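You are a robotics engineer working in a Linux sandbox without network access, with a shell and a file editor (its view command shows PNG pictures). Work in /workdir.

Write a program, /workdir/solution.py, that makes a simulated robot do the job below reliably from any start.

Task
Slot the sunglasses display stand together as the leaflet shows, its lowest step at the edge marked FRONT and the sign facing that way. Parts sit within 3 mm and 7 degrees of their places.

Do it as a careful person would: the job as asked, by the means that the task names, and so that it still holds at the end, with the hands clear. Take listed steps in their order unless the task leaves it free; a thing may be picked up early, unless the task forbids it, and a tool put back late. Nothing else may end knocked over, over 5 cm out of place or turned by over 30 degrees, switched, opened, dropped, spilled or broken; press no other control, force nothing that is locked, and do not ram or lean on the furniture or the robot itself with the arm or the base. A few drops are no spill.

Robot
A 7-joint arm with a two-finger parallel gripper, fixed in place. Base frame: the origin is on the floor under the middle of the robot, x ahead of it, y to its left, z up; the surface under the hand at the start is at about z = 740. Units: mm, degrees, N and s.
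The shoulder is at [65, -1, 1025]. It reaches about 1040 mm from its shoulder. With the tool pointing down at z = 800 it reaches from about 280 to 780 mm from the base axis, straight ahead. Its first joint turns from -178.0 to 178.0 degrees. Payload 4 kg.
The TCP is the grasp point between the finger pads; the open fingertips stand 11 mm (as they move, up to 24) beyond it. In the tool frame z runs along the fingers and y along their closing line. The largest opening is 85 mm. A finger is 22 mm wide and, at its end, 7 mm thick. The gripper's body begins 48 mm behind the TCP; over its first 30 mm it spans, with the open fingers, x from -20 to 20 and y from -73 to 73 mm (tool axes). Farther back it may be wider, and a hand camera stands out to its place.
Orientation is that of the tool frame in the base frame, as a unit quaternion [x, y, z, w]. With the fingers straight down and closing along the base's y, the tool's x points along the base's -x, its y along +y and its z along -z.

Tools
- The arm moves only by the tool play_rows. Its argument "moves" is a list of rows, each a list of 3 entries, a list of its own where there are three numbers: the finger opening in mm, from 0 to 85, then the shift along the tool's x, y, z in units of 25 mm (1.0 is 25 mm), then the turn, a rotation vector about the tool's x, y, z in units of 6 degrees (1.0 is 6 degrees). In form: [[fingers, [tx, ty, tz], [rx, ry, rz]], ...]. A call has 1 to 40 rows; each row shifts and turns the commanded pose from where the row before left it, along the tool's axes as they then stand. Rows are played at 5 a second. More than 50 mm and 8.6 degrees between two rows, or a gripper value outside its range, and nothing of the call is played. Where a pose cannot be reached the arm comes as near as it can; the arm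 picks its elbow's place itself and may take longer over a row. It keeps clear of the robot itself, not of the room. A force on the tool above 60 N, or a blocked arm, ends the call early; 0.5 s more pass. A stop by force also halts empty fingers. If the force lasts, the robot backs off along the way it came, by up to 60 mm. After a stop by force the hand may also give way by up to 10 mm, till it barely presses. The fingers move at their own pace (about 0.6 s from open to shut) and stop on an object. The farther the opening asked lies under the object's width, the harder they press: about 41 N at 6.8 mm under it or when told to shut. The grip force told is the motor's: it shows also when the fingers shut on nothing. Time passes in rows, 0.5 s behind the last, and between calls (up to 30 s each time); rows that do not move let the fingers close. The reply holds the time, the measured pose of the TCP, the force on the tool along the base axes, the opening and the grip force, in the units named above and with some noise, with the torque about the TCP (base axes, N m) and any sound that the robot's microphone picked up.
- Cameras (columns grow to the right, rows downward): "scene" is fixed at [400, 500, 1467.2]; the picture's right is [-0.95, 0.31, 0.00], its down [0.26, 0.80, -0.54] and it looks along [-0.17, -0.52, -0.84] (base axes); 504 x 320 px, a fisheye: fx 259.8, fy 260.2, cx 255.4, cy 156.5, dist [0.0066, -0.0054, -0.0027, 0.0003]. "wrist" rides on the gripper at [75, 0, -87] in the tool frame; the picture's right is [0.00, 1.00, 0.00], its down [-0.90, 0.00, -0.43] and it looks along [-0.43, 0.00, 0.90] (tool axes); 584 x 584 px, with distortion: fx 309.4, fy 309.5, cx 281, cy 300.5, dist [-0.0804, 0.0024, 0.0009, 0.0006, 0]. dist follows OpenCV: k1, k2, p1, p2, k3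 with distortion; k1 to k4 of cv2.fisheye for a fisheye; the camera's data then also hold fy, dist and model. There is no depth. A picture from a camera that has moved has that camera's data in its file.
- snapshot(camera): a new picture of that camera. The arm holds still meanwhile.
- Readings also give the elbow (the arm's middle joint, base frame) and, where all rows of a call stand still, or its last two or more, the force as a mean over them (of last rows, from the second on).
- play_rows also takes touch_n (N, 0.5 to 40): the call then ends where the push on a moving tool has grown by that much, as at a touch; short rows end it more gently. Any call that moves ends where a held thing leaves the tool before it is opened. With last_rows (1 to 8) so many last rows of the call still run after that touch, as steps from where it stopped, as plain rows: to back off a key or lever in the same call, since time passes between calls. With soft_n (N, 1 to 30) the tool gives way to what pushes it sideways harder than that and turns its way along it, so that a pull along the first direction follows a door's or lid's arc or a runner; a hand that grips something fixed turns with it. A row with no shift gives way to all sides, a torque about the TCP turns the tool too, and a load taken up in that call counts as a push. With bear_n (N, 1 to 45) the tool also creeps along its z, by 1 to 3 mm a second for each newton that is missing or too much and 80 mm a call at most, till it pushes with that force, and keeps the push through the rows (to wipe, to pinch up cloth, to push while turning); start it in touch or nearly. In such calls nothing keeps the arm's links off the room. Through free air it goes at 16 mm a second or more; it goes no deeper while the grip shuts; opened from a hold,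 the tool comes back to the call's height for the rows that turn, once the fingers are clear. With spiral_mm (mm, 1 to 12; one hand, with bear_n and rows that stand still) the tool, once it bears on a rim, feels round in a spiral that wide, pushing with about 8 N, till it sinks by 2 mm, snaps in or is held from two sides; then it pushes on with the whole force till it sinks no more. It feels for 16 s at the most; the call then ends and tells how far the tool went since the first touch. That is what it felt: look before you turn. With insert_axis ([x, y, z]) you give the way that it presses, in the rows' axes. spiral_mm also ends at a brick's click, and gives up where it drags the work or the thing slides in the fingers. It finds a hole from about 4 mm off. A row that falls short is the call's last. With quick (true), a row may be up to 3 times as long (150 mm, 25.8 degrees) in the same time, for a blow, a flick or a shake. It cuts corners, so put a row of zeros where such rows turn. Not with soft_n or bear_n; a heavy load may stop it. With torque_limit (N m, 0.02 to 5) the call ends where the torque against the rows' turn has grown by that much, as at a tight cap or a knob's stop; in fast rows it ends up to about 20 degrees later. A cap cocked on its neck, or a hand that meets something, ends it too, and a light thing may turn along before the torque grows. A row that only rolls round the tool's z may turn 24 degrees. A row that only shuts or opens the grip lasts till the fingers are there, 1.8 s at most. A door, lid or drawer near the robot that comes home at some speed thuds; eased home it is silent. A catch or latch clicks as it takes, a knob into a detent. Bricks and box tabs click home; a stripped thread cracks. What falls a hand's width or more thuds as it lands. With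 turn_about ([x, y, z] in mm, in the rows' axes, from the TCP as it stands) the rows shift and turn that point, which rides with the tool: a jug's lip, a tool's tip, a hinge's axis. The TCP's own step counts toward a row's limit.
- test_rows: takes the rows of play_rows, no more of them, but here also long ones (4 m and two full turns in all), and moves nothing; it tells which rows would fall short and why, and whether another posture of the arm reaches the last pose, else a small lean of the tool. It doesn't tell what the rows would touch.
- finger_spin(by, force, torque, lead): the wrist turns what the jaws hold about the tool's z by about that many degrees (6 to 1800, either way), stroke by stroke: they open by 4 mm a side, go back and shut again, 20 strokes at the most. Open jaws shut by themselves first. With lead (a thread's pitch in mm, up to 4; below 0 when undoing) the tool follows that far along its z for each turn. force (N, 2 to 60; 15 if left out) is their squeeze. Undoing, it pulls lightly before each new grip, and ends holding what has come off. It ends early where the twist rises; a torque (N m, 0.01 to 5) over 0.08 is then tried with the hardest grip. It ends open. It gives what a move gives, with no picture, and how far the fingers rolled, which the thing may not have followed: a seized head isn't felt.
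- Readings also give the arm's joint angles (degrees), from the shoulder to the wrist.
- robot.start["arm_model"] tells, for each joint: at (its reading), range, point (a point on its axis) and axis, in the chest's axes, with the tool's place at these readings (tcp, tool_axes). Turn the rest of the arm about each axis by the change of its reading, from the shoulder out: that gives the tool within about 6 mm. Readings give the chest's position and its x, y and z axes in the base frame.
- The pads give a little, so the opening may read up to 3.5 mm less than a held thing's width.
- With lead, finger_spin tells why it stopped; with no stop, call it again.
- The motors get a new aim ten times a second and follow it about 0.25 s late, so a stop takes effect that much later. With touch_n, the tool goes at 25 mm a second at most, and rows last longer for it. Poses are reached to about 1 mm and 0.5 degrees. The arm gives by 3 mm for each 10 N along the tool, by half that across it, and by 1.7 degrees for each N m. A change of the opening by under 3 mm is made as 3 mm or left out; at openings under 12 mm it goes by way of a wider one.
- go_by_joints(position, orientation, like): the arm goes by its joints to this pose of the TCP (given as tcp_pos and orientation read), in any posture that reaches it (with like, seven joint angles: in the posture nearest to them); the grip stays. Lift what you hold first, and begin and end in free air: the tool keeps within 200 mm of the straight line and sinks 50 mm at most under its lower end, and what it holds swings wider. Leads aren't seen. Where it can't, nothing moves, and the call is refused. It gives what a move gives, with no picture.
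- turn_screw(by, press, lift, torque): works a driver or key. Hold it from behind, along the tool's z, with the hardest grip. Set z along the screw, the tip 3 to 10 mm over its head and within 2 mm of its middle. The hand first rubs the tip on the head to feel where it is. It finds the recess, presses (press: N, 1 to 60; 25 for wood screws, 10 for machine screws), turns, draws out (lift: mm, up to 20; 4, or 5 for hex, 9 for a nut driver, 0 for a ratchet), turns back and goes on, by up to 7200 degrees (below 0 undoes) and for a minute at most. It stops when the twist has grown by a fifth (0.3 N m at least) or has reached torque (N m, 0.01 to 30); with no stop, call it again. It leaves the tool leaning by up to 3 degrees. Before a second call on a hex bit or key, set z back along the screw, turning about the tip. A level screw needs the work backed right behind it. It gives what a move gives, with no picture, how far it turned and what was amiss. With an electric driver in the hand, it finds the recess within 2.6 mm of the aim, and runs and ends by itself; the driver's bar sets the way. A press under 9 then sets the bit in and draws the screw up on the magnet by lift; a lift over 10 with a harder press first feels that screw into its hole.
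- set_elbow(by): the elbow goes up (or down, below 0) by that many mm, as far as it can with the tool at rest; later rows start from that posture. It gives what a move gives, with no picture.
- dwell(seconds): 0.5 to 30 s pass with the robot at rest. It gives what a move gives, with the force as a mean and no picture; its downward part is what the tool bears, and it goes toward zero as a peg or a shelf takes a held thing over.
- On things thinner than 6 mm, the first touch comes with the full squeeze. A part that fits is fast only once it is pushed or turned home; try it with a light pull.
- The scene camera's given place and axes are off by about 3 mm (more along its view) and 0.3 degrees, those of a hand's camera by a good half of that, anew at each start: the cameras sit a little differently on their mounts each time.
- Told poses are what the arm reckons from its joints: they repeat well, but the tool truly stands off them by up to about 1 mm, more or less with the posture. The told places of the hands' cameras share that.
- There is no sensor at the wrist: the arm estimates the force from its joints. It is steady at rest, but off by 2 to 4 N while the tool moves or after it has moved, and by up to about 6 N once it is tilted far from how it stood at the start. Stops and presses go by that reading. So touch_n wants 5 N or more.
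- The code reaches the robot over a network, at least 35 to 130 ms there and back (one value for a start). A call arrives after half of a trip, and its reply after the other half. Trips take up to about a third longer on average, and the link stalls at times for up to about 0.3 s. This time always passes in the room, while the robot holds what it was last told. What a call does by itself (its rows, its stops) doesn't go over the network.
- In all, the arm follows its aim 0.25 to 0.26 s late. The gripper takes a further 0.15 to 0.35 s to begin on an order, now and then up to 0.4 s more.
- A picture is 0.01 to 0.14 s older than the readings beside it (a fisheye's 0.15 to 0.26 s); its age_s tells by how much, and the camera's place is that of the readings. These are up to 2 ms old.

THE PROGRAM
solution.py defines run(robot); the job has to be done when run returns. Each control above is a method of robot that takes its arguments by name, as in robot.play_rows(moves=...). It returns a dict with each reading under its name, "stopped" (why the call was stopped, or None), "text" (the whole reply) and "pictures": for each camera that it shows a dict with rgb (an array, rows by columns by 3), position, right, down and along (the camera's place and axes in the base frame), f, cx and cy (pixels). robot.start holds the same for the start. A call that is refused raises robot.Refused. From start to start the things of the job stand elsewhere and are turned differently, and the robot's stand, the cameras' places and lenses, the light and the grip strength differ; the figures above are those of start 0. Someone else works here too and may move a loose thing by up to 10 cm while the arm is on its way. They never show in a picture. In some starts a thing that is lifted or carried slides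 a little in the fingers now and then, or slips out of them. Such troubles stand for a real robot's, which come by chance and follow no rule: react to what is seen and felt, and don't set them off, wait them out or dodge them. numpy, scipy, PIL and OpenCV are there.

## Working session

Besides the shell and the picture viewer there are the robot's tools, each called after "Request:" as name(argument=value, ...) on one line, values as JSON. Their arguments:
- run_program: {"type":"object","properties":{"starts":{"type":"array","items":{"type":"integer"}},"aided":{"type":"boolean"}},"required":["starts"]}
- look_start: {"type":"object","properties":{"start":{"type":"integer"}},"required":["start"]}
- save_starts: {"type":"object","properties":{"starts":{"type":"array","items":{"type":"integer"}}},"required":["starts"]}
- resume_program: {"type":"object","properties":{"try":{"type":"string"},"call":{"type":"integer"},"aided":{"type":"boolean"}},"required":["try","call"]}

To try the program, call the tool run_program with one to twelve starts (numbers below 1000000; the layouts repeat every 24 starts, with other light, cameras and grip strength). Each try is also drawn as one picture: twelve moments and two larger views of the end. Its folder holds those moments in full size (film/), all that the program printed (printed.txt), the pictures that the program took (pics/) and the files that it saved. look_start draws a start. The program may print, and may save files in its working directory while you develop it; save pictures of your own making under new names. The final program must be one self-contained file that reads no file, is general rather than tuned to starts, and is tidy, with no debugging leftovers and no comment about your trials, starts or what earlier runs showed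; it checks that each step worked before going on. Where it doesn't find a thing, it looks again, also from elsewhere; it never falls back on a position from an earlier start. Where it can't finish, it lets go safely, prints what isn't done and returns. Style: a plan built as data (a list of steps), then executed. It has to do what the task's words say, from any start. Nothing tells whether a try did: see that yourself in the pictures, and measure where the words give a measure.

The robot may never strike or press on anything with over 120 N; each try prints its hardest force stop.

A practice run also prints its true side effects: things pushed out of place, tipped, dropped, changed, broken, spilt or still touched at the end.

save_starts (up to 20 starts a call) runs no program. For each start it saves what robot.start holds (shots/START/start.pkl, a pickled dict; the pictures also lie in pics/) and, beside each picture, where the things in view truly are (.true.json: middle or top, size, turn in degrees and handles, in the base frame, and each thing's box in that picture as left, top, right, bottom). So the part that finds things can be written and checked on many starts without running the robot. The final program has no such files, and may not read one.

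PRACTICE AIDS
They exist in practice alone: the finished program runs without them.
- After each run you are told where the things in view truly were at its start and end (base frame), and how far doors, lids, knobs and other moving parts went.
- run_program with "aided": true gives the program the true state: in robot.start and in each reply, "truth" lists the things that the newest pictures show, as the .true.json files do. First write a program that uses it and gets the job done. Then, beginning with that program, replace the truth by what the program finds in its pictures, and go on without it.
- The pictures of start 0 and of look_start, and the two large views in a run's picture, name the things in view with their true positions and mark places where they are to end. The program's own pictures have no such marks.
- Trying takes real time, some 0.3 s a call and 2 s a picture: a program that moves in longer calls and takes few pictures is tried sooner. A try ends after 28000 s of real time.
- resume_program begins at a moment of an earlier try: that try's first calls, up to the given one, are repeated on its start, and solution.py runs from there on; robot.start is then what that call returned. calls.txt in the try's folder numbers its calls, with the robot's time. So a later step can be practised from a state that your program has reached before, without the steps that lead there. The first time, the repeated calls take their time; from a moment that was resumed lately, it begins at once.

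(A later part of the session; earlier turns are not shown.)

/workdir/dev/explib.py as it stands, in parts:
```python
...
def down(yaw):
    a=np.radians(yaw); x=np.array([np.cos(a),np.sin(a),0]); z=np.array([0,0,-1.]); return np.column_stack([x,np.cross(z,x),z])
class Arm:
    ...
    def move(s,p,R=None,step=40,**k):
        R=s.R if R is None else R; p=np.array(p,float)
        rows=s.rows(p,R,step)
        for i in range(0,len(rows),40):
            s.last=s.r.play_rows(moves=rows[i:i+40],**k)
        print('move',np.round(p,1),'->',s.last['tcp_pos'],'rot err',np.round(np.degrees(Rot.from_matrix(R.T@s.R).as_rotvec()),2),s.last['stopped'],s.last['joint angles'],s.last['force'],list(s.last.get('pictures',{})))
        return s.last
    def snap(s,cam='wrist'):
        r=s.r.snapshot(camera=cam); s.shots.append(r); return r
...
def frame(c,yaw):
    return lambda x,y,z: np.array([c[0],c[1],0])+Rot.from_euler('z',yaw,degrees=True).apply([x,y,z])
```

```bash
cd /workdir; cut -c1-170 runs/005_start2/printed.txt | sed -n 2,42p; ls runs/005_start2/pics/*.png | xargs -n1 basename | tr '\n' ' '
```

```text
move [ 335.  484. 1000.] -> [335.2, 483.6, 1001.0] rot err [ 0.04 -0.11 -0.03] None [54.4, 36.6, -11.6, 63.9, 7.2, 80.1, 159.9] [-0.4, 0.0, -1.9] []
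move [363.3 512.3 860. ] -> [362.6, 512.5, 859.5] rot err [ 0.11  0.04 -0.03] None [54.4, 48.7, -10.4, 67.6, 8.8, 64.5, 160.0] [-1.7, -0.9, 1.1] []
move [373.6 473.6 860. ] -> [373.9, 473.3, 860.0] rot err [0.01 0.11 0.06] None [58.3, 44.4, 3.9, 75.3, -3.3, 60.4, 111.1] [-3.0, -0.1, 0.9] []
move [363.3 455.7 860. ] -> [363.0, 456.7, 859.1] rot err [-0.06  0.15 -0.33] None [63.1, 42.2, 12.1, 80.7, -9.7, 58.0, 86.4] [-1.3, -0.1, 1.9] []
move [324.6 522.6 860. ] -> [325.0, 520.3, 859.0] rot err [0.14 0.18 3.55] None [36.6, 86.7, -110.2, 69.5, 94.2, 110.2, 175.5] [-1.4, -0.7, 2.6] []
move [306.7 512.3 860. ] -> [324.8, 520.4, 859.4] rot err [ 0.09  0.21 33.55] None [36.6, 86.7, -110.1, 69.5, 94.1, 110.2, 175.5] [-1.4, -0.8, 2.5] []
move [335. 484. 860.] -> [335.2, 484.3, 859.6] rot err [-0.06 -0.15 -0.03] None [28.7, 77.2, -94.4, 76.7, 78.7, 97.0, 118.5] [-1.8, 0.8, 0.5] []
move [298.9 541.3 790. ] -> [298.3, 540.8, 790.3] rot err [ 0.04 -0.11 -0.18] None [37.3, 83.2, -90.1, 71.1, 83.7, 92.4, 116.6] [-2.7, 0.2, 0.6] []
move [392.3 447.9 790. ] -> [391.5, 447.5, 789.9] rot err [-0.19  0.17 -0.03] None [21.2, 83.4, -91.3, 79.5, 83.4, 92.4, 124.2] [-1.7, 0.4, 0.7] []
move [455.9 511.6 790. ] -> [456.7, 512.2, 789.9] rot err [0.06 0.15 0.33] None [30.4, 84.2, -90.1, 53.7, 85.2, 93.7, 140.5] [-4.4, -1.0, -0.9] []
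move [362.6 604.9 790. ] -> [362.6, 604.1, 789.7] rot err [ 0.19 -0.17 -0.03] None [45.6, 84.3, -89.4, 44.2, 85.9, 93.6, 135.2] [-2.1, 1.2, 0.1] []
move [ 335.  484. 1000.] -> [335.6, 483.3, 1000.8] rot err [-0.17 -0.19 -0.03] None [31.3, 60.4, -89.1, 63.1, 62.9, 102.0, 128.1] [-3.3, -0.7, 0.8] []
move [523. 248. 900.] -> [522.8, 248.1, 899.2] rot err [-0.41  0.03 -0.26] None [-6.4, 71.4, -94.2, 80.9, 71.8, 96.8, 164.0] [-2.5, 0.5, 0.5] []
move [499.8 207.8 830.2] -> [496.5, 224.5, 839.7] rot err [ 0.6   5.36 -0.42] stopped in row 3: the arm was blocked (upper arm on something outside); the commanded pose i
move [553.4 200.7 811.7] -> [496.5, 229.9, 834.3] rot err [ 0.81  5.22 -0.69] stopped in row 2: the arm was blocked (upper arm on something outside); the commanded pose i
move [466.8 250.7 811.7] -> [467.0, 250.3, 811.7] rot err [0.41 0.17 0.18] None [-22.7, 81.6, -93.6, 118.8, 96.2, 70.1, 140.6] [-0.9, 0.9, 0.7] []
move [523. 248. 900.] -> [522.5, 248.1, 900.0] rot err [-0.35 -0.07 -0.26] None [-6.5, 70.2, -92.7, 80.9, 70.5, 95.4, 164.3] [-2.3, 0.6, -0.6] []
move [522.5 248.1 880. ] -> [523.1, 248.2, 879.9] rot err [0.26 0.02 0.16] None [-6.6, 72.3, -92.3, 82.5, 72.6, 94.3, 163.2] [-2.7, -1.0, 0.0] []
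move [423.5 220.8 812.9] -> [423.5, 220.5, 813.1] rot err [-0.3   0.23  0.01] None [-1.3, 47.1, -60.5, 123.2, 82.9, 51.9, 67.8] [-1.4, -0.3, -1.3] []
move [423.5 220.5 880. ] -> [423.6, 220.6, 880.7] rot err [-0.13 -0.02 -0.1 ] None [-7.2, 39.5, -68.6, 119.1, 68.8, 55.1, 80.9] [-1.4, -0.1, -1.2] []
move [435.2 209.5 812.9] -> [432.9, 209.5, 819.8] rot err [2.73 0.2  6.8 ] stopped in row 12: the arm was blocked; the commanded pose is now the measured one [-27.9, 73.0
move [432.9 209.5 880. ] -> [434.7, 214.9, 838.5] rot err [ 0.35 -0.42 -0.22] stopped in row 2: the arm was blocked (upper arm on something outside); the commanded pose i
move [427.  212.7 812.9] -> [429.5, 210.8, 813.1] rot err [ 0.2  -0.28  0.42] None [-21.6, 61.0, -78.5, 125.4, 88.8, 54.5, 120.0] [-2.5, 0.9, -0.8] []
move [429.5 210.8 880. ] -> [429.5, 210.8, 880.3] rot err [-0.02 -0.01 -0.15] None [-25.8, 54.4, -87.1, 121.4, 74.9, 57.5, 129.7] [-0.4, -1.4, -1.5] []
move [394.2 245.1 812.9] -> [393.6, 245.1, 812.7] rot err [ 0.05  0.04 -0.01] None [-2.4, 44.0, -58.8, 128.0, 86.8, 39.6, 91.9] [-2.8, -1.7, 0.0] []
move [393.6 245.1 880. ] -> [393.1, 244.7, 880.5] rot err [ 0.06  0.13 -0.15] None [-10.4, 36.6, -69.3, 123.7, 67.3, 43.3, 109.6] [-0.3, -0.3, -1.5] []
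move [409.9 241.2 812.9] -> [405.6, 242.7, 831.8] rot err [ 8.27 -0.17 24.65] None [-7.2, 108.5, -132.6, 115.7, 92.7, 117.3, 175.3] [-1.3, 0.2, 0.6] []
move [405.6 242.7 880. ] -> [405.0, 242.5, 880.4] rot err [ 0.15  0.17 -0.02] None [-9.7, 98.3, -129.7, 112.9, 84.5, 111.5, 173.3] [-3.0, 1.4, -2.1] []
move [497.6 118.  812.9] -> [428.6, 210.2, 846.1] rot err [-17.3    0.79 -50.52] stopped in row 7: the arm was blocked (upper arm on something outside); the commanded pos
move [428.6 210.2 880. ] -> [428.4, 210.4, 880.9] rot err [0. 0. 0.] None [-20.6, 85.1, -115.0, 118.8, 84.6, 95.4, 138.6] [-0.4, -2.3, -1.6] []
move [510.  107.6 812.9] -> [437.5, 198.9, 872.7] rot err [ 9.26  0.33 31.01] stopped in row 2: the arm was blocked; the commanded pose is now the measured one [-22.0, 88
move [ 437.5  198.9 1000. ] -> [437.2, 198.8, 879.3] rot err [ 0.17 -0.05  0.07] stopped in row 2: the arm was blocked (upper arm on something outside); the commanded pos
move [ 335.  484. 1020.] -> [335.4, 483.9, 1020.0] rot err [ 0.14  0.56 -0.18] None [32.9, 59.0, -88.4, 58.9, 61.7, 104.6, 130.2] [-1.0, -2.6, 0.9] []
move [ 167.  662. 1020.] -> [166.5, 661.8, 1021.4] rot err [-0.19 -0.45 -0.03] None [81.0, 66.2, -72.6, 1.1, 72.2, 113.1, 142.8] [-0.8, -0.7, -2.2] []
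move [104.6 599.6 933.2] -> [104.2, 600.3, 933.0] rot err [-0.    0.2   0.06] None [63.4, 53.9, -69.4, 92.7, 88.5, 80.1, 72.8] [-1.6, 0.5, -0.5] []
move [ 83.6 578.6 854.7] -> [83.3, 578.4, 855.1] rot err [0.1  0.19 0.2 ] None [67.3, 59.2, -64.3, 100.8, 95.6, 78.2, 59.0] [-2.8, 0.8, -0.5] []
move [101.1 596.1 957.8] -> [101.7, 595.9, 958.7] rot err [-0.26 -0.21 -0.14] None [60.6, 53.2, -74.1, 85.6, 79.6, 82.0, 83.4] [-2.4, 1.6, -1.8] []
move [135.8 630.8 943.7] -> [135.6, 630.8, 943.8] rot err [ 0.13  0.07 -0.12] None [61.7, 62.9, -76.0, 56.3, 67.2, 91.9, 109.7] [-3.0, -0.8, 0.6] []
move [  96.3  591.3 1020. ] -> [96.3, 591.2, 1018.9] rot err [ 0.19 -0.17 -0.03] None [64.3, 58.5, -80.4, 49.2, 60.1, 103.6, 110.6] [-1.8, 0.7, 0.6] []
move [138.7 633.7 960. ] -> [126.0, 620.5, 976.5] rot err [-0.04 -0.11 26.04] None [66.5, 75.5, -114.3, 45.2, 96.5, 117.3, 175.7] [-0.7, -0.6, 1.6] []
move [181.1 591.3 960. ] -> [126.6, 618.4, 975.5] rot err [ 0.43 -0.18 25.46] None [65.9, 75.7, -114.3, 46.9, 96.3, 117.2, 175.3] [-2.2, 0.4, 1.7] []
000_scene.png 000_wrist.png 002_wrist.png 004_wrist.png 007_wrist.png 009_wrist.png 012_wrist.png 014_wrist.png 017_wrist.png 020_wrist.png 022_wrist.png 024_wrist.png 028_wrist.png 030_wrist.png 033_wrist.png 035_wrist.png 040_wrist.png 043_wrist.png 047_wrist.png 050_wrist.png 054_wrist.png 058_wrist.png 061_wrist.png 066_wrist.png 069_wrist.png 071_wrist.png 073_wrist.png 076_wrist.png 080_wrist.png 082_wrist.png 087_wrist.png 088_scene.png 
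```

View /workdir/runs/005_start2/film.png

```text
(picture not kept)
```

```bash
cd /workdir; cat > dev/rect.py <<'E'
import pickle,cv2,numpy as np
from scipy.spatial.transform import Rotation as Rot
def proj(c,P):
    q=(P-c['position'])@np.column_stack([c['right'],c['down'],c['along']])
    x=q[...,0]/q[...,2];y=q[...,1]/q[...,2];k1,k2,p1,p2,k3=c['dist'];r=x*x+y*y;g=1+k1*r+k2*r*r
    return np.stack([c['f']*(x*g+2*p1*x*y+p2*(r+2*x*x))+c['cx'],c['fy']*(y*g+p1*(r+2*y*y)+2*p2*x*y)+c['cy']],-1)
def rect(c,o,eu,ev,ur,vr,res,grid=10,gamma=0.7):
    u,v=np.meshgrid(np.arange(ur[0],ur[1],1/res),np.arange(vr[1],vr[0],-1/res))
    m=proj(c,np.array(o)+u[...,None]*eu+v[...,None]*ev).astype('f4')
    im=cv2.remap(c['rgb'][...,::-1].copy(),m[...,0],m[...,1],cv2.INTER_CUBIC)
    im=(255*(im/255.)**gamma).astype('u1')
    for x in range(int(np.ceil(ur[0]/grid))*grid,int(ur[1]),grid):
        for y in range(int(np.ceil(vr[0]/grid))*grid,int(vr[1]),grid):
            cv2.circle(im,(int(round((x-ur[0])*res)),int(round((vr[1]-y)*res))),1,(0,0,255),-1)
        cv2.putText(im,str(x),(int((x-ur[0])*res)-10,12),0,0.4,(255,0,0),1)
    for y in range(int(np.ceil(vr[0]/grid))*grid,int(vr[1]),grid):
        cv2.putText(im,str(y),(0,int((vr[1]-y)*res)+4),0,0.4,(255,0,0),1)
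    return im
def ax(yaw): 
    R=Rot.from_euler('z',yaw,degrees=True).as_matrix(); return R[:,0],R[:,1],R[:,2]
def shots(run): return [s['pictures']['wrist'] for s in pickle.load(open(f'runs/{run}/shots.pkl','rb')) if 'wrist' in s['pictures']]
E
cat > dev/t.py <<'E'
from rect import *
S=shots('005_start2'); S0=shots('004_start22')
x,y,z=ax(-45)
o=np.array([170,666,752.])-3*y
a=rect(S[22],o,x,z,(-90,90),(-10,180),4.5)
x2,y2,_=ax(-77)
b=rect(S0[13],np.array([523,451,752.])-3*y2,x2,z,(-90,90),(-10,180),4.5)
c=rect(S[23],np.array([111,606,752.])-3*y,x,z,(-101.25,101.25),(-10,75),8)
x,y,z=ax(-30)
d=rect(S[13],np.array([513,231,752.])-3*y,x,z,(-101.25,101.25),(-10,40),8)
cv2.imwrite('dev/a.png',np.vstack([np.hstack([a,b]),c[:,:1620],d[:,:1620]]))
E
PYTHONPATH=dev python3 dev/t.py;  P=runs/005_start2/pics; python3 - <<'E'
import cv2,numpy as np
P='/workdir/runs/005_start2/pics/'
ims=[cv2.resize(cv2.imread(P+f'{n:03d}_wrist.png')[::-1,::-1][170:370,200:400],None,fx=2.6,fy=2.6,interpolation=cv2.INTER_CUBIC) for n in (40,47,50)]
cv2.imwrite('/workdir/dev/b.png',np.hstack(ims))
E
```

```text
Traceback (most recent call last):
  File "/workdir/dev/t.py", line 1, in <module>
    from rect import *
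  File "/workdir/dev/rect.py", line 1, in <module>
    import pickle,cv2,numpy as np
ModuleNotFoundError: No module named 'cv2'
```

View /workdir/dev/a.png

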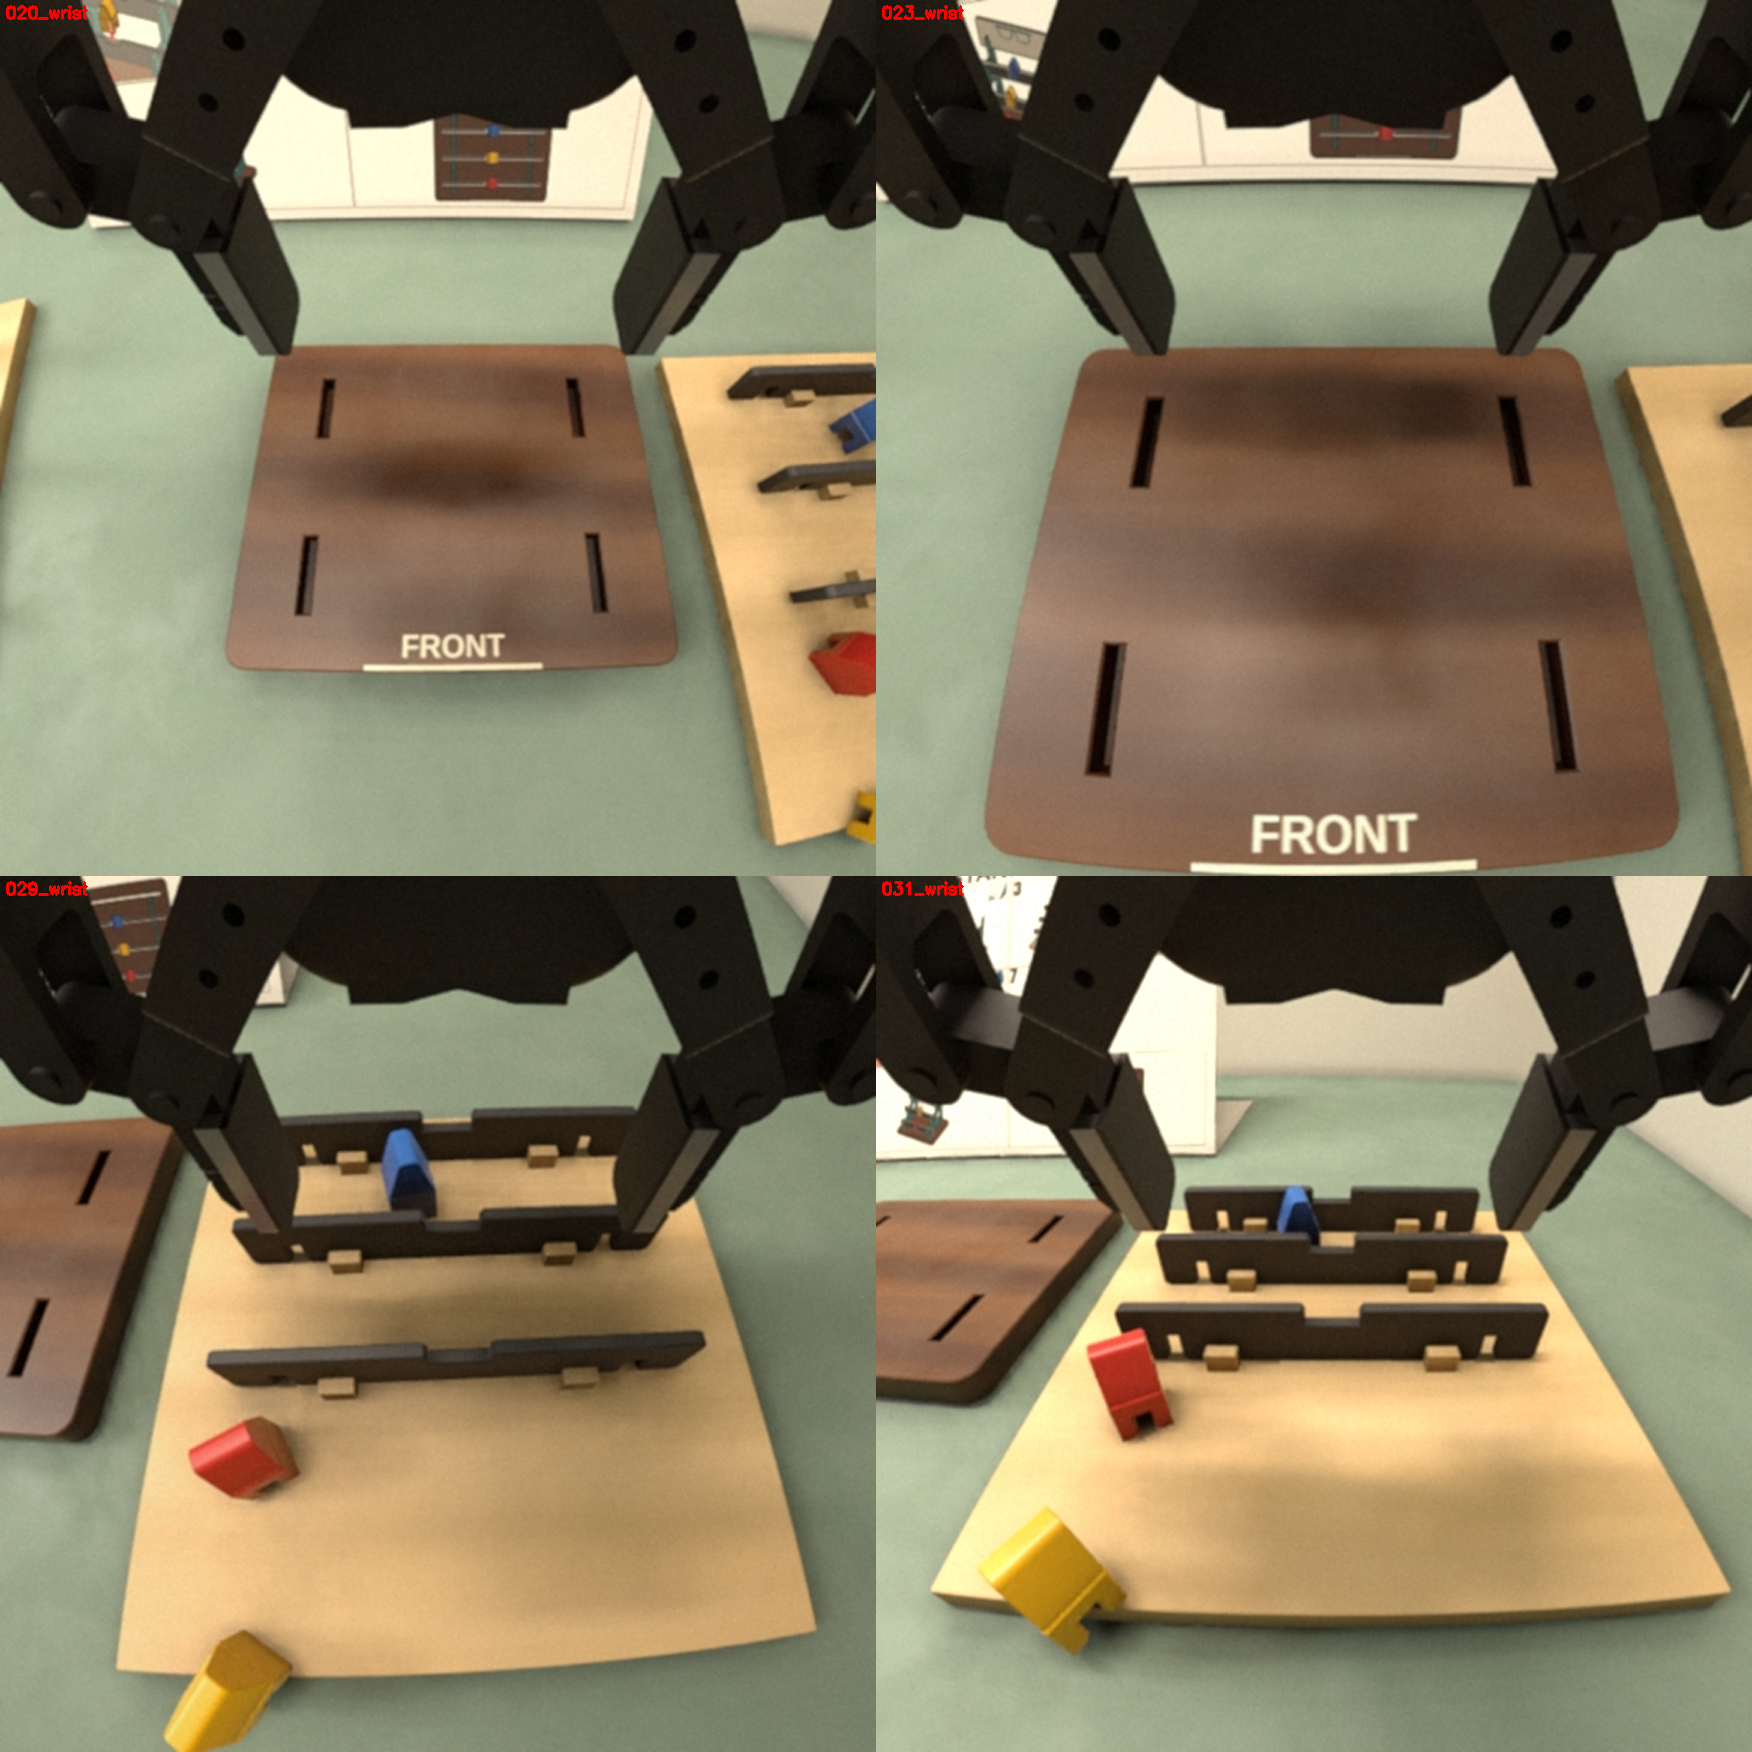

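View /workdir/dev/b.png

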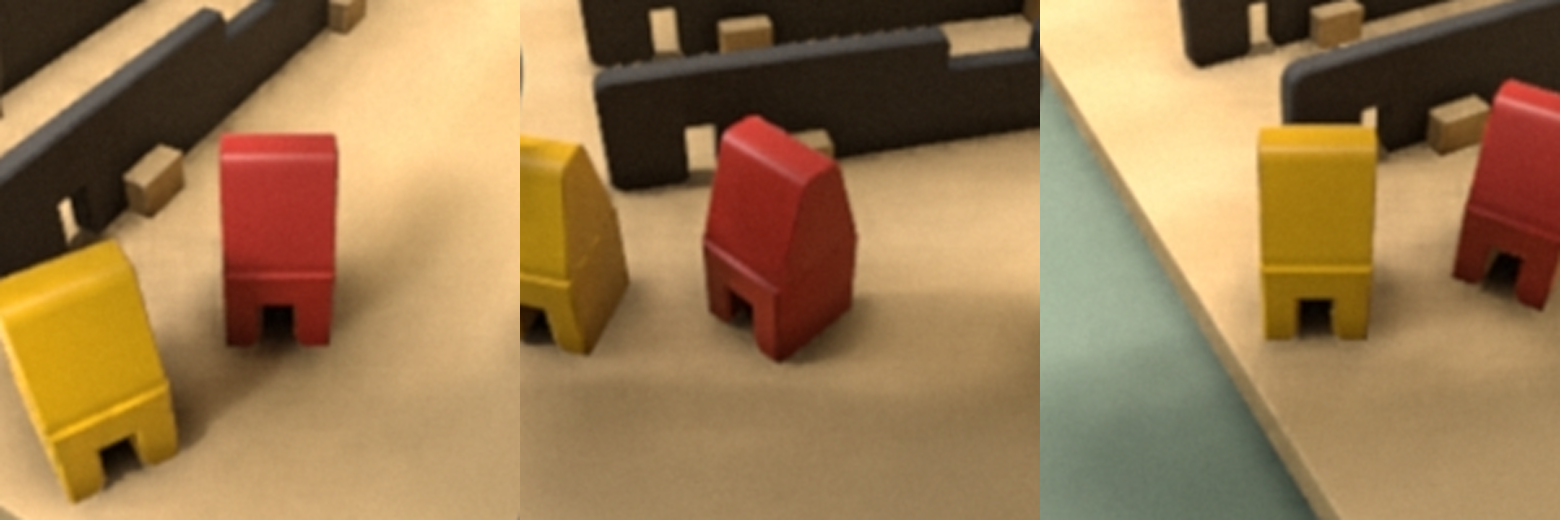

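```bash
cd /workdir; python3 dev/t.py
```

```text
(no output)
```

View /workdir/dev/a.png

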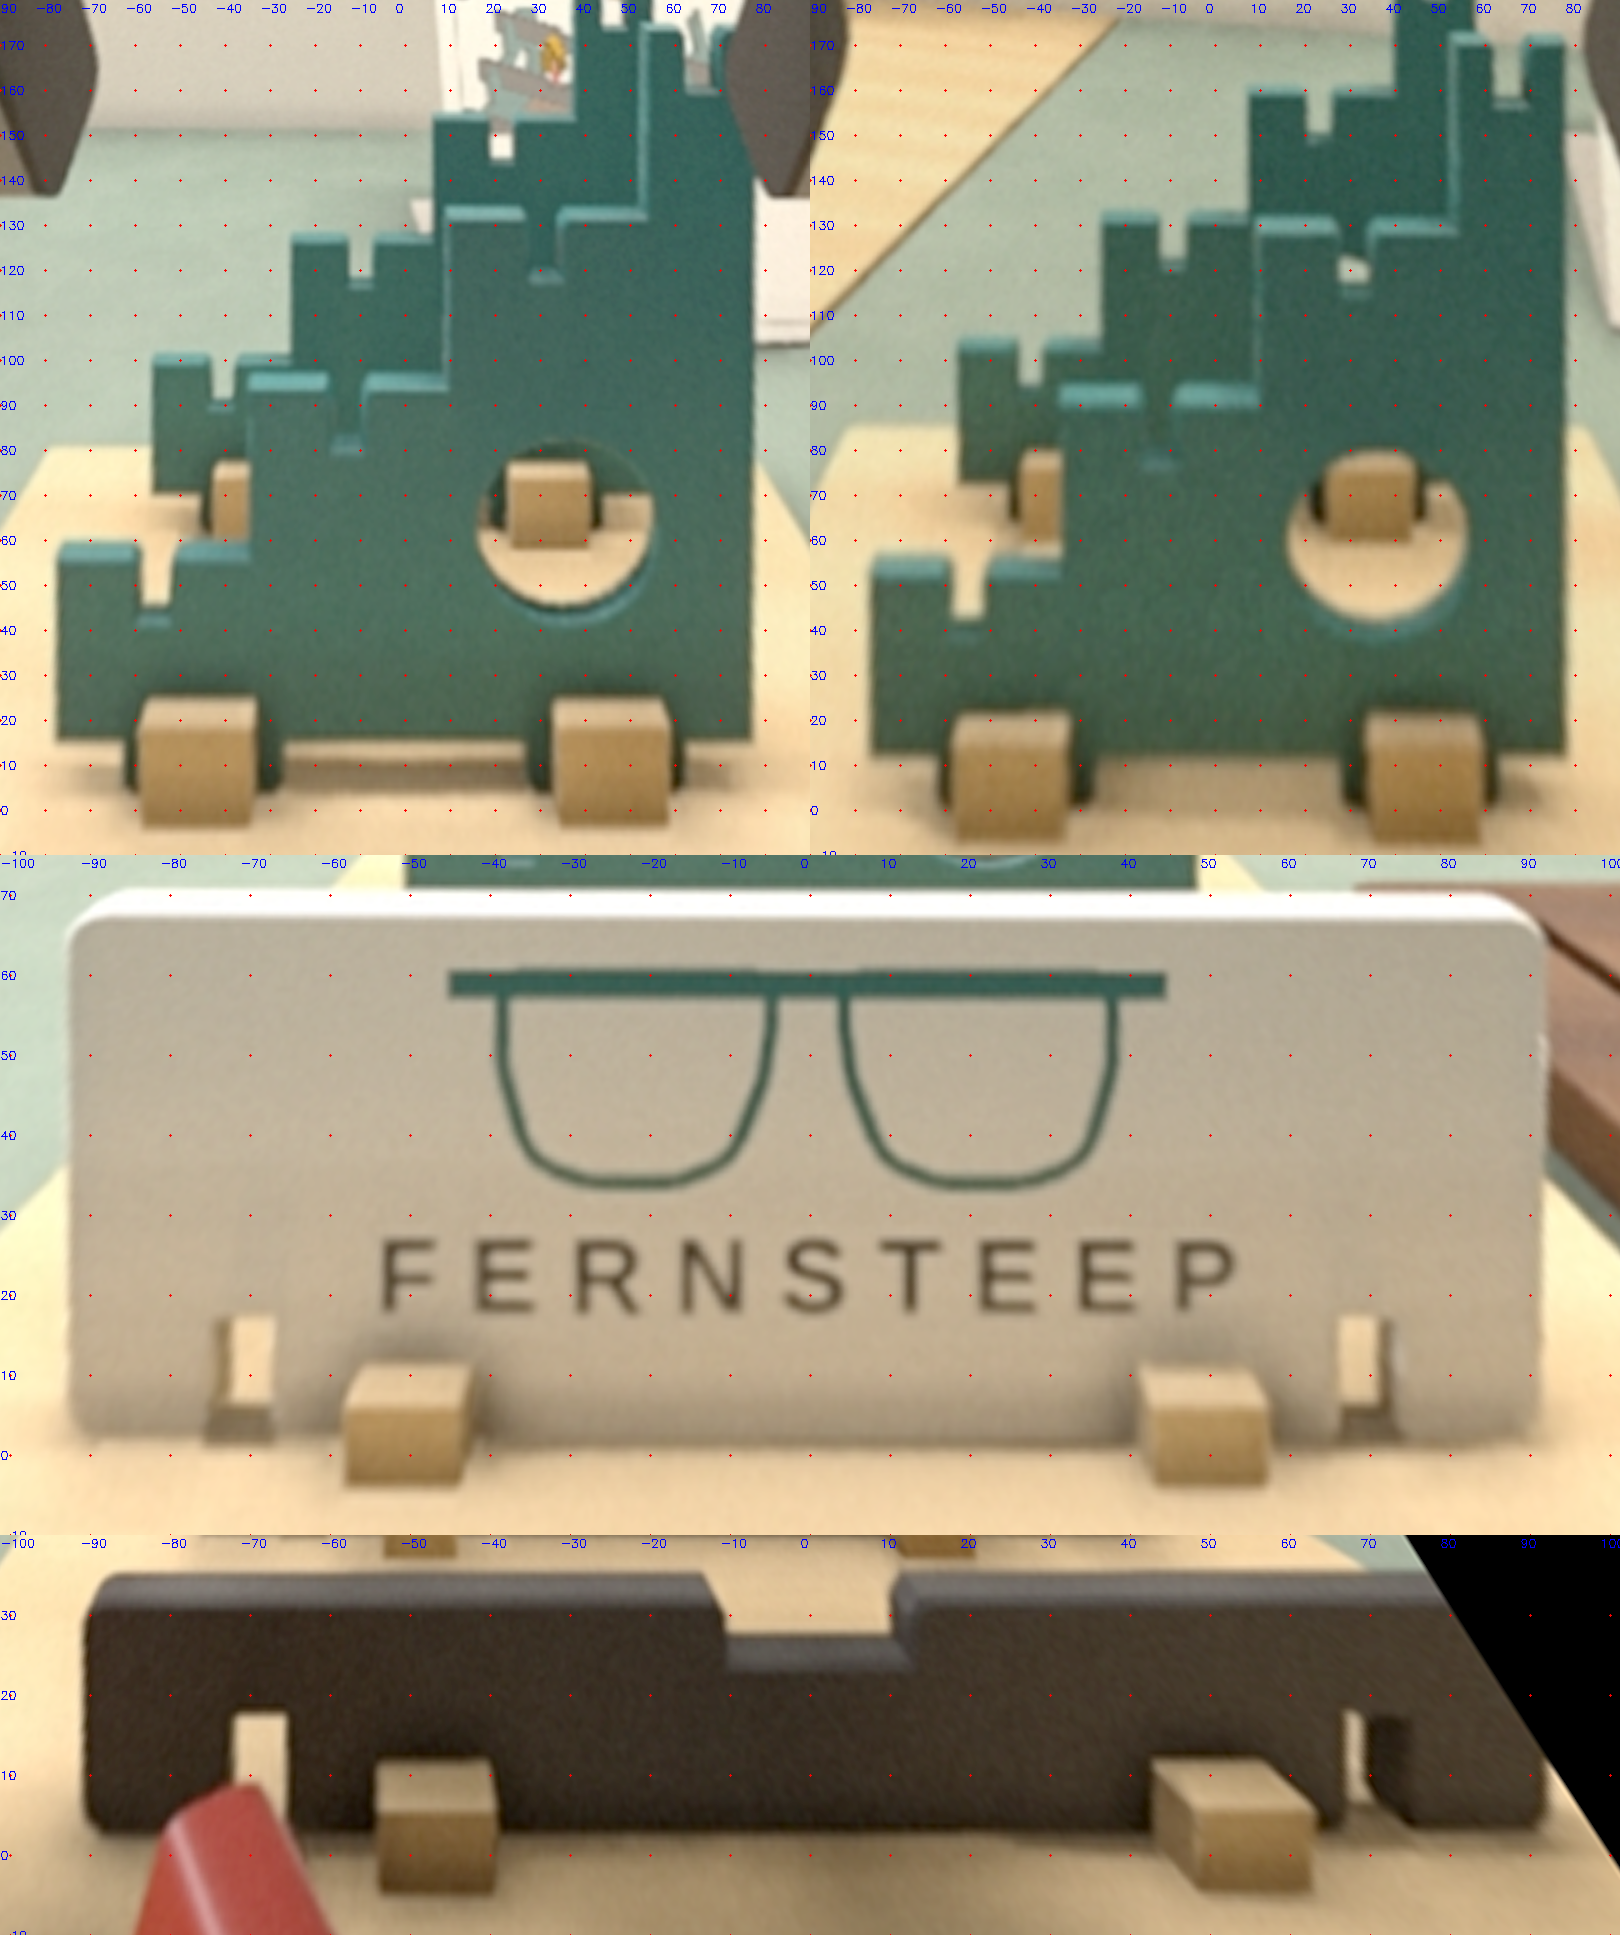

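```bash
cd /workdir; cat > dev/t.py <<'E'
from rect import *
import json
for i in range(0,24,3):
    s=pickle.load(open(f'shots/{i}/start.pkl','rb')); w=s['pictures']['wrist']; m=s['arm_model']
    A=np.array(m['tool_axes']).T; C=np.column_stack([w['right'],w['down'],w['along']])
    g=cv2.cvtColor(w['rgb'],cv2.COLOR_RGB2GRAY)
    print(i,np.round(A.T@(w['position']-s['tcp_pos']),2),np.round((A.T@C)[:,2],4),np.round((A.T@C)[:,0],4),np.round(np.array(m['tcp'])+s['chest position']-s['tcp_pos'],1))
S=shots('005_start2')
x,y,z=ax(-45)
a=rect(S[2],np.array([335,484,758.]),x,y,(-115,115),(-100,100),4)
bs=[rect(S[7+k],np.array([335,484,758.]),x,y,(cx-15,cx+15),(cy-30,cy+30),800/60,grid=5) for k,(cx,cy) in enumerate(((-70,-45),(70,-45)))]
cv2.imwrite('dev/a.png',np.hstack([a[:800]]+[b[:800] for b in bs]))
E
python3 dev/t.py
```

```text
0 [ 74.69   1.47 -88.43] [-4.303e-01 -9.000e-04  9.027e-01] [2.0e-04 1.0e+00 1.1e-03] [ 0.2 -0.3  0.1]
3 [ 74.58   1.65 -88.11] [-4.291e-01 -7.000e-04  9.033e-01] [3.e-04 1.e+00 8.e-04] [0.  0.2 0. ]
6 [ 74.77   1.5  -88.13] [-0.4318  0.0015  0.902 ] [ 7.0e-04  1.0e+00 -1.3e-03] [ 0.  -0.2 -0.2]
9 [ 74.9    1.53 -88.32] [-0.4313 -0.002   0.9022] [-0.001   1.      0.0016] [-0.2  0.   0.1]
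12 [ 74.75   1.75 -88.24] [-4.301e-01  8.000e-04  9.028e-01] [-0.0011  1.     -0.0014] [-0.1  0.3 -0.1]
15 [ 74.59   1.55 -88.31] [-4.315e-01 -9.000e-04  9.020e-01] [0.0013 1.     0.0016] [ 0.1  0.  -0.1]
18 [ 74.49   1.5  -88.3 ] [-4.297e-01  3.000e-04  9.030e-01] [1.5e-03 1.0e+00 4.0e-04] [ 0.  -0.2  0. ]
21 [ 74.62   1.42 -88.17] [-0.4314  0.0011  0.9022] [ 1.4e-03  1.0e+00 -6.0e-04] [ 0.  -0.2  0. ]
```

View /workdir/dev/a.png

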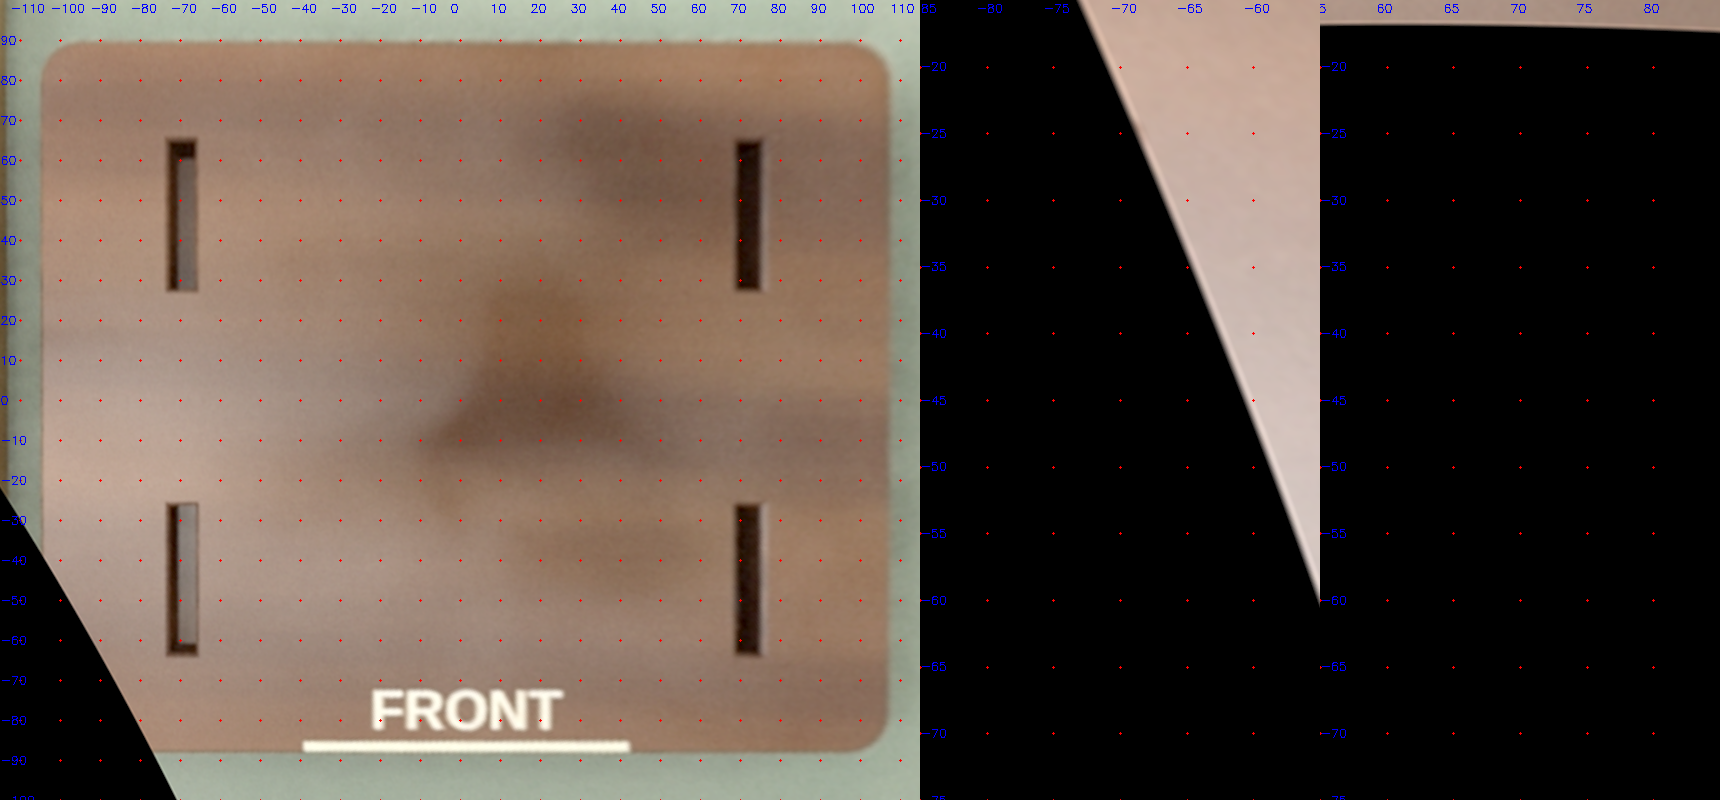

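```bash
cd /workdir; cat dev/explib.py > solution.py; cat >> solution.py <<'E'
def run(robot):
    a=Arm(robot)
    B=frame((529,55),-90)
    def show(t,r):
        a.last=r; print(t,r['clock'],r['stopped'],r['tcp_pos'],r['orientation'],r['joint angles'],r['force'],r['grip_width'],r['finger_force'])
    q=Rot.from_matrix(down(0)).as_quat()
    show('gbj',robot.go_by_joints(position=[480,55,950],orientation=list(q),like=[7,25,0,95,0,60,-7]))
    print(a.last['text'])
    a.snap()
    for yaw in (-90,-45,45,90,0):
        a.move(B(0,0,870)-40*down(yaw)[:,0],down(yaw)); a.snap()
    for g in (60,40,26,20,12,6,0,85):
        a.grip=g; show('grip',robot.play_rows(moves=[[g,[0,0,0],[0,0,0]]])); a.snap(); a.shots[-1]['grip']=a.last['grip_width']
    for d in (0,0,.2,.2,.2,.2,.2,-.2,-.2,-.2,-.2,-.2,1,-1,3,-3):
        show(f'y{d}',robot.play_rows(moves=[[85,[0,d/25,0],[0,0,0]]]))
    for d in (.2,.2,.2,.2,-.2,-.2,-.2,-.2):
        show(f'x{d}',robot.play_rows(moves=[[85,[d/25,0,0],[0,0,0]]]))
    for d in (.1,.1,.1,.1,-.1,-.1,-.1,-.1):
        show(f'rx{d}',robot.play_rows(moves=[[85,[0,0,0],[d/6,0,0]]]))
    for x,y in ((-70,-45),(70,45)):
        a.move(B(x,y-60,800),down(0)); a.snap()
    a.move(B(0,-140,800),down(0))
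    for g in (0,20,50,85):
        a.grip=g; show('grip',robot.play_rows(moves=[[g,[0,0,0],[0,0,0]]]))
        a.move(B(0,-140,775),down(0))
        show('touch',robot.play_rows(moves=[[g,[0,0,2/25],[0,0,0]]]*16,touch_n=6))
        show('dwell',robot.dwell(seconds=1))
        show('up',robot.play_rows(moves=[[g,[0,0,-1],[0,0,0]]]))
    print(robot.test_rows(moves=[[85,[20,0,0],[0,0,0]]]))
    pickle.dump(a.shots,open('shots.pkl','wb'))
E
```

```text
(no output)
```

Request:
run_program(starts=[22])

```text
start 22: the program ran to its end; ended at 89 s after 86 calls; force stops 0; side effects: none; picture: runs/006_start22/film.png
truly, at the start (base frame, mm): stepped side middle [523.0, 451.0, 838.0], turned -167.0 degrees; stepped side middle [601.0, 468.0, 838.0], turned -167.0 degrees; cross rail middle [472.0, -206.0, 767.0], turned -87.0 degrees; red nose rest middle [435.0, -132.0, 772.0], turned 30.0 degrees; cross rail middle [530.0, -203.0, 767.0], turned -87.0 degrees; yellow nose rest middle [364.0, -136.0, 772.0], turned -120.0 degrees; cross rail middle [588.0, -201.0, 767.0], turned -87.0 degrees; blue nose rest middle [557.0, -183.0, 772.0], turned -75.0 degrees; header sign middle [440.0, 432.0, 785.0], turned -77.0 degrees; display base middle [529.0, 55.0, 749.0], turned -90.0 degrees; display stand leaflet middle [837.0, 126.0, 873.0], turned -90.0 degrees; left display stand parts board middle [518.0, 449.0, 757.0], turned -77.0 degrees; right display stand parts board middle [492.0, -205.0, 751.0], turned -87.0 degrees
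truly, at the end (base frame, mm): stepped side middle [523.0, 451.0, 838.0], turned -167.0 degrees; stepped side middle [601.0, 468.0, 838.0], turned -167.0 degrees; yellow nose rest middle [364.0, -136.0, 772.0], turned -120.0 degrees; header sign middle [440.0, 432.0, 785.0], turned -77.0 degrees; display base middle [529.0, 55.0, 749.0], turned -90.0 degrees; right display stand parts board middle [492.0, -205.0, 751.0], turned -87.0 degrees; left display stand parts board middle [518.0, 449.0, 757.0], turned -77.0 degrees; display stand leaflet middle [837.0, 126.0, 873.0], turned -90.0 degrees
] [7.7, 34.4, -2.0, 127.6, 3.5, 18.2, -12.9] [-0.3, -2.1, -1.7] 20.0 0.1
dwell 73.3 None [389.1, 55.1, 764.0] [1.0, -0.001, -0.001, 0.0] [7.7, 34.4, -2.0, 127.6, 3.5, 18.2, -12.9] [-0.4, -2.1, -1.9] 20.0 0.0
up 74.1 None [389.5, 55.4, 789.2] [1.0, -0.001, 0.0, 0.0] [7.3, 30.3, -2.6, 126.8, 3.2, 22.9, -12.6] [-0.1, -2.9, -1.2] 20.0 0.1
grip 75.4 None [389.4, 55.4, 789.1] [1.0, 0.003, -0.001, 0.0] [7.2, 30.4, -2.7, 126.8, 3.4, 23.0, -12.3] [-0.5, -2.9, -1.9] 50.0 0.0
move [389.  55. 775.] -> [388.1, 54.6, 774.2] rot err [ 0.   -0.11  0.11] None [7.5, 32.6, -2.2, 127.5, 3.4, 20.0, -12.7] [-1.4, -2.5, -1.1] []
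touch 78.7 stopped in row 10: the force on the tool changed by as much as was asked; the commanded pose now lies on the row's line, as far along as the tool got [389.6, 55.1, 761.0] [1.0, -0.001, -0.001, 0.0] [7.8, 34.9, -1.9, 127.7, 3.5, 17.5, -12.8] [-0.2, -2.8, -1.5] 50.0 0.1
dwell 80.3 None [388.5, 54.6, 760.7] [1.0, -0.001, -0.001, 0.0] [7.8, 34.8, -1.9, 127.9, 3.5, 17.4, -12.8] [-0.1, -3.7, -1.9] 50.0 0.1
up 81.1 None [388.4, 54.9, 785.8] [1.0, -0.001, 0.0, 0.0] [7.4, 30.8, -2.4, 127.1, 3.2, 22.1, -12.5] [1.1, -2.0, -3.3] 50.0 0.0
grip 82.4 None [388.4, 54.9, 785.9] [1.0, -0.001, -0.001, 0.0] [7.4, 30.8, -2.4, 127.1, 3.2, 22.2, -12.5] [1.2, -2.0, -3.3] 84.8 0.0
move [389.  55. 775.] -> [389.5, 55.6, 774.8] rot err [-0.34  0.46  0.11] None [8.4, 32.5, -1.6, 127.7, 3.5, 19.5, -13.2] [-0.4, -1.4, -1.6] []
touch 86.8 stopped in row 15: the force on the tool changed by as much as was asked; the commanded pose now lies on the row's line, as far along as the tool got [389.5, 55.3, 751.0] [1.0, -0.001, 0.004, 0.0] [8.3, 36.4, -1.4, 128.3, 3.7, 14.9, -13.1] [0.1, -2.0, 0.3] 85.2 0.3
dwell 88.4 None [389.6, 55.3, 751.0] [1.0, 0.0, 0.004, 0.0] [8.3, 36.4, -1.4, 128.4, 3.7, 14.9, -13.1] [0.0, -2.0, -0.1] 84.8 0.0
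up 89.2 None [389.4, 55.0, 776.1] [1.0, -0.001, 0.005, 0.001] [8.0, 32.2, -1.8, 127.8, 3.5, 19.5, -12.9] [-1.7, -1.6, -0.7] 84.8 0.1
{'stopped': None, 'text': 'would fall short: row 1 (row 1: joint 4 at its end (1 is at the shoulder); short by 96.0 mm and 0.0 degrees; no clear posture reaches the last pose from here; it does with the tool turned by [0.0, -30.0, 0.0] degrees about the base axes)', 'would fall short': 'row 1 (row 1: joint 4 at its end (1 is at the shoulder); short by 96.0 mm and 0.0 degrees; no clear posture reaches the last pose from here; it does with the tool turned by [0.0, -30.0, 0.0] degrees about the base axes)', 'pictures': {}}
```

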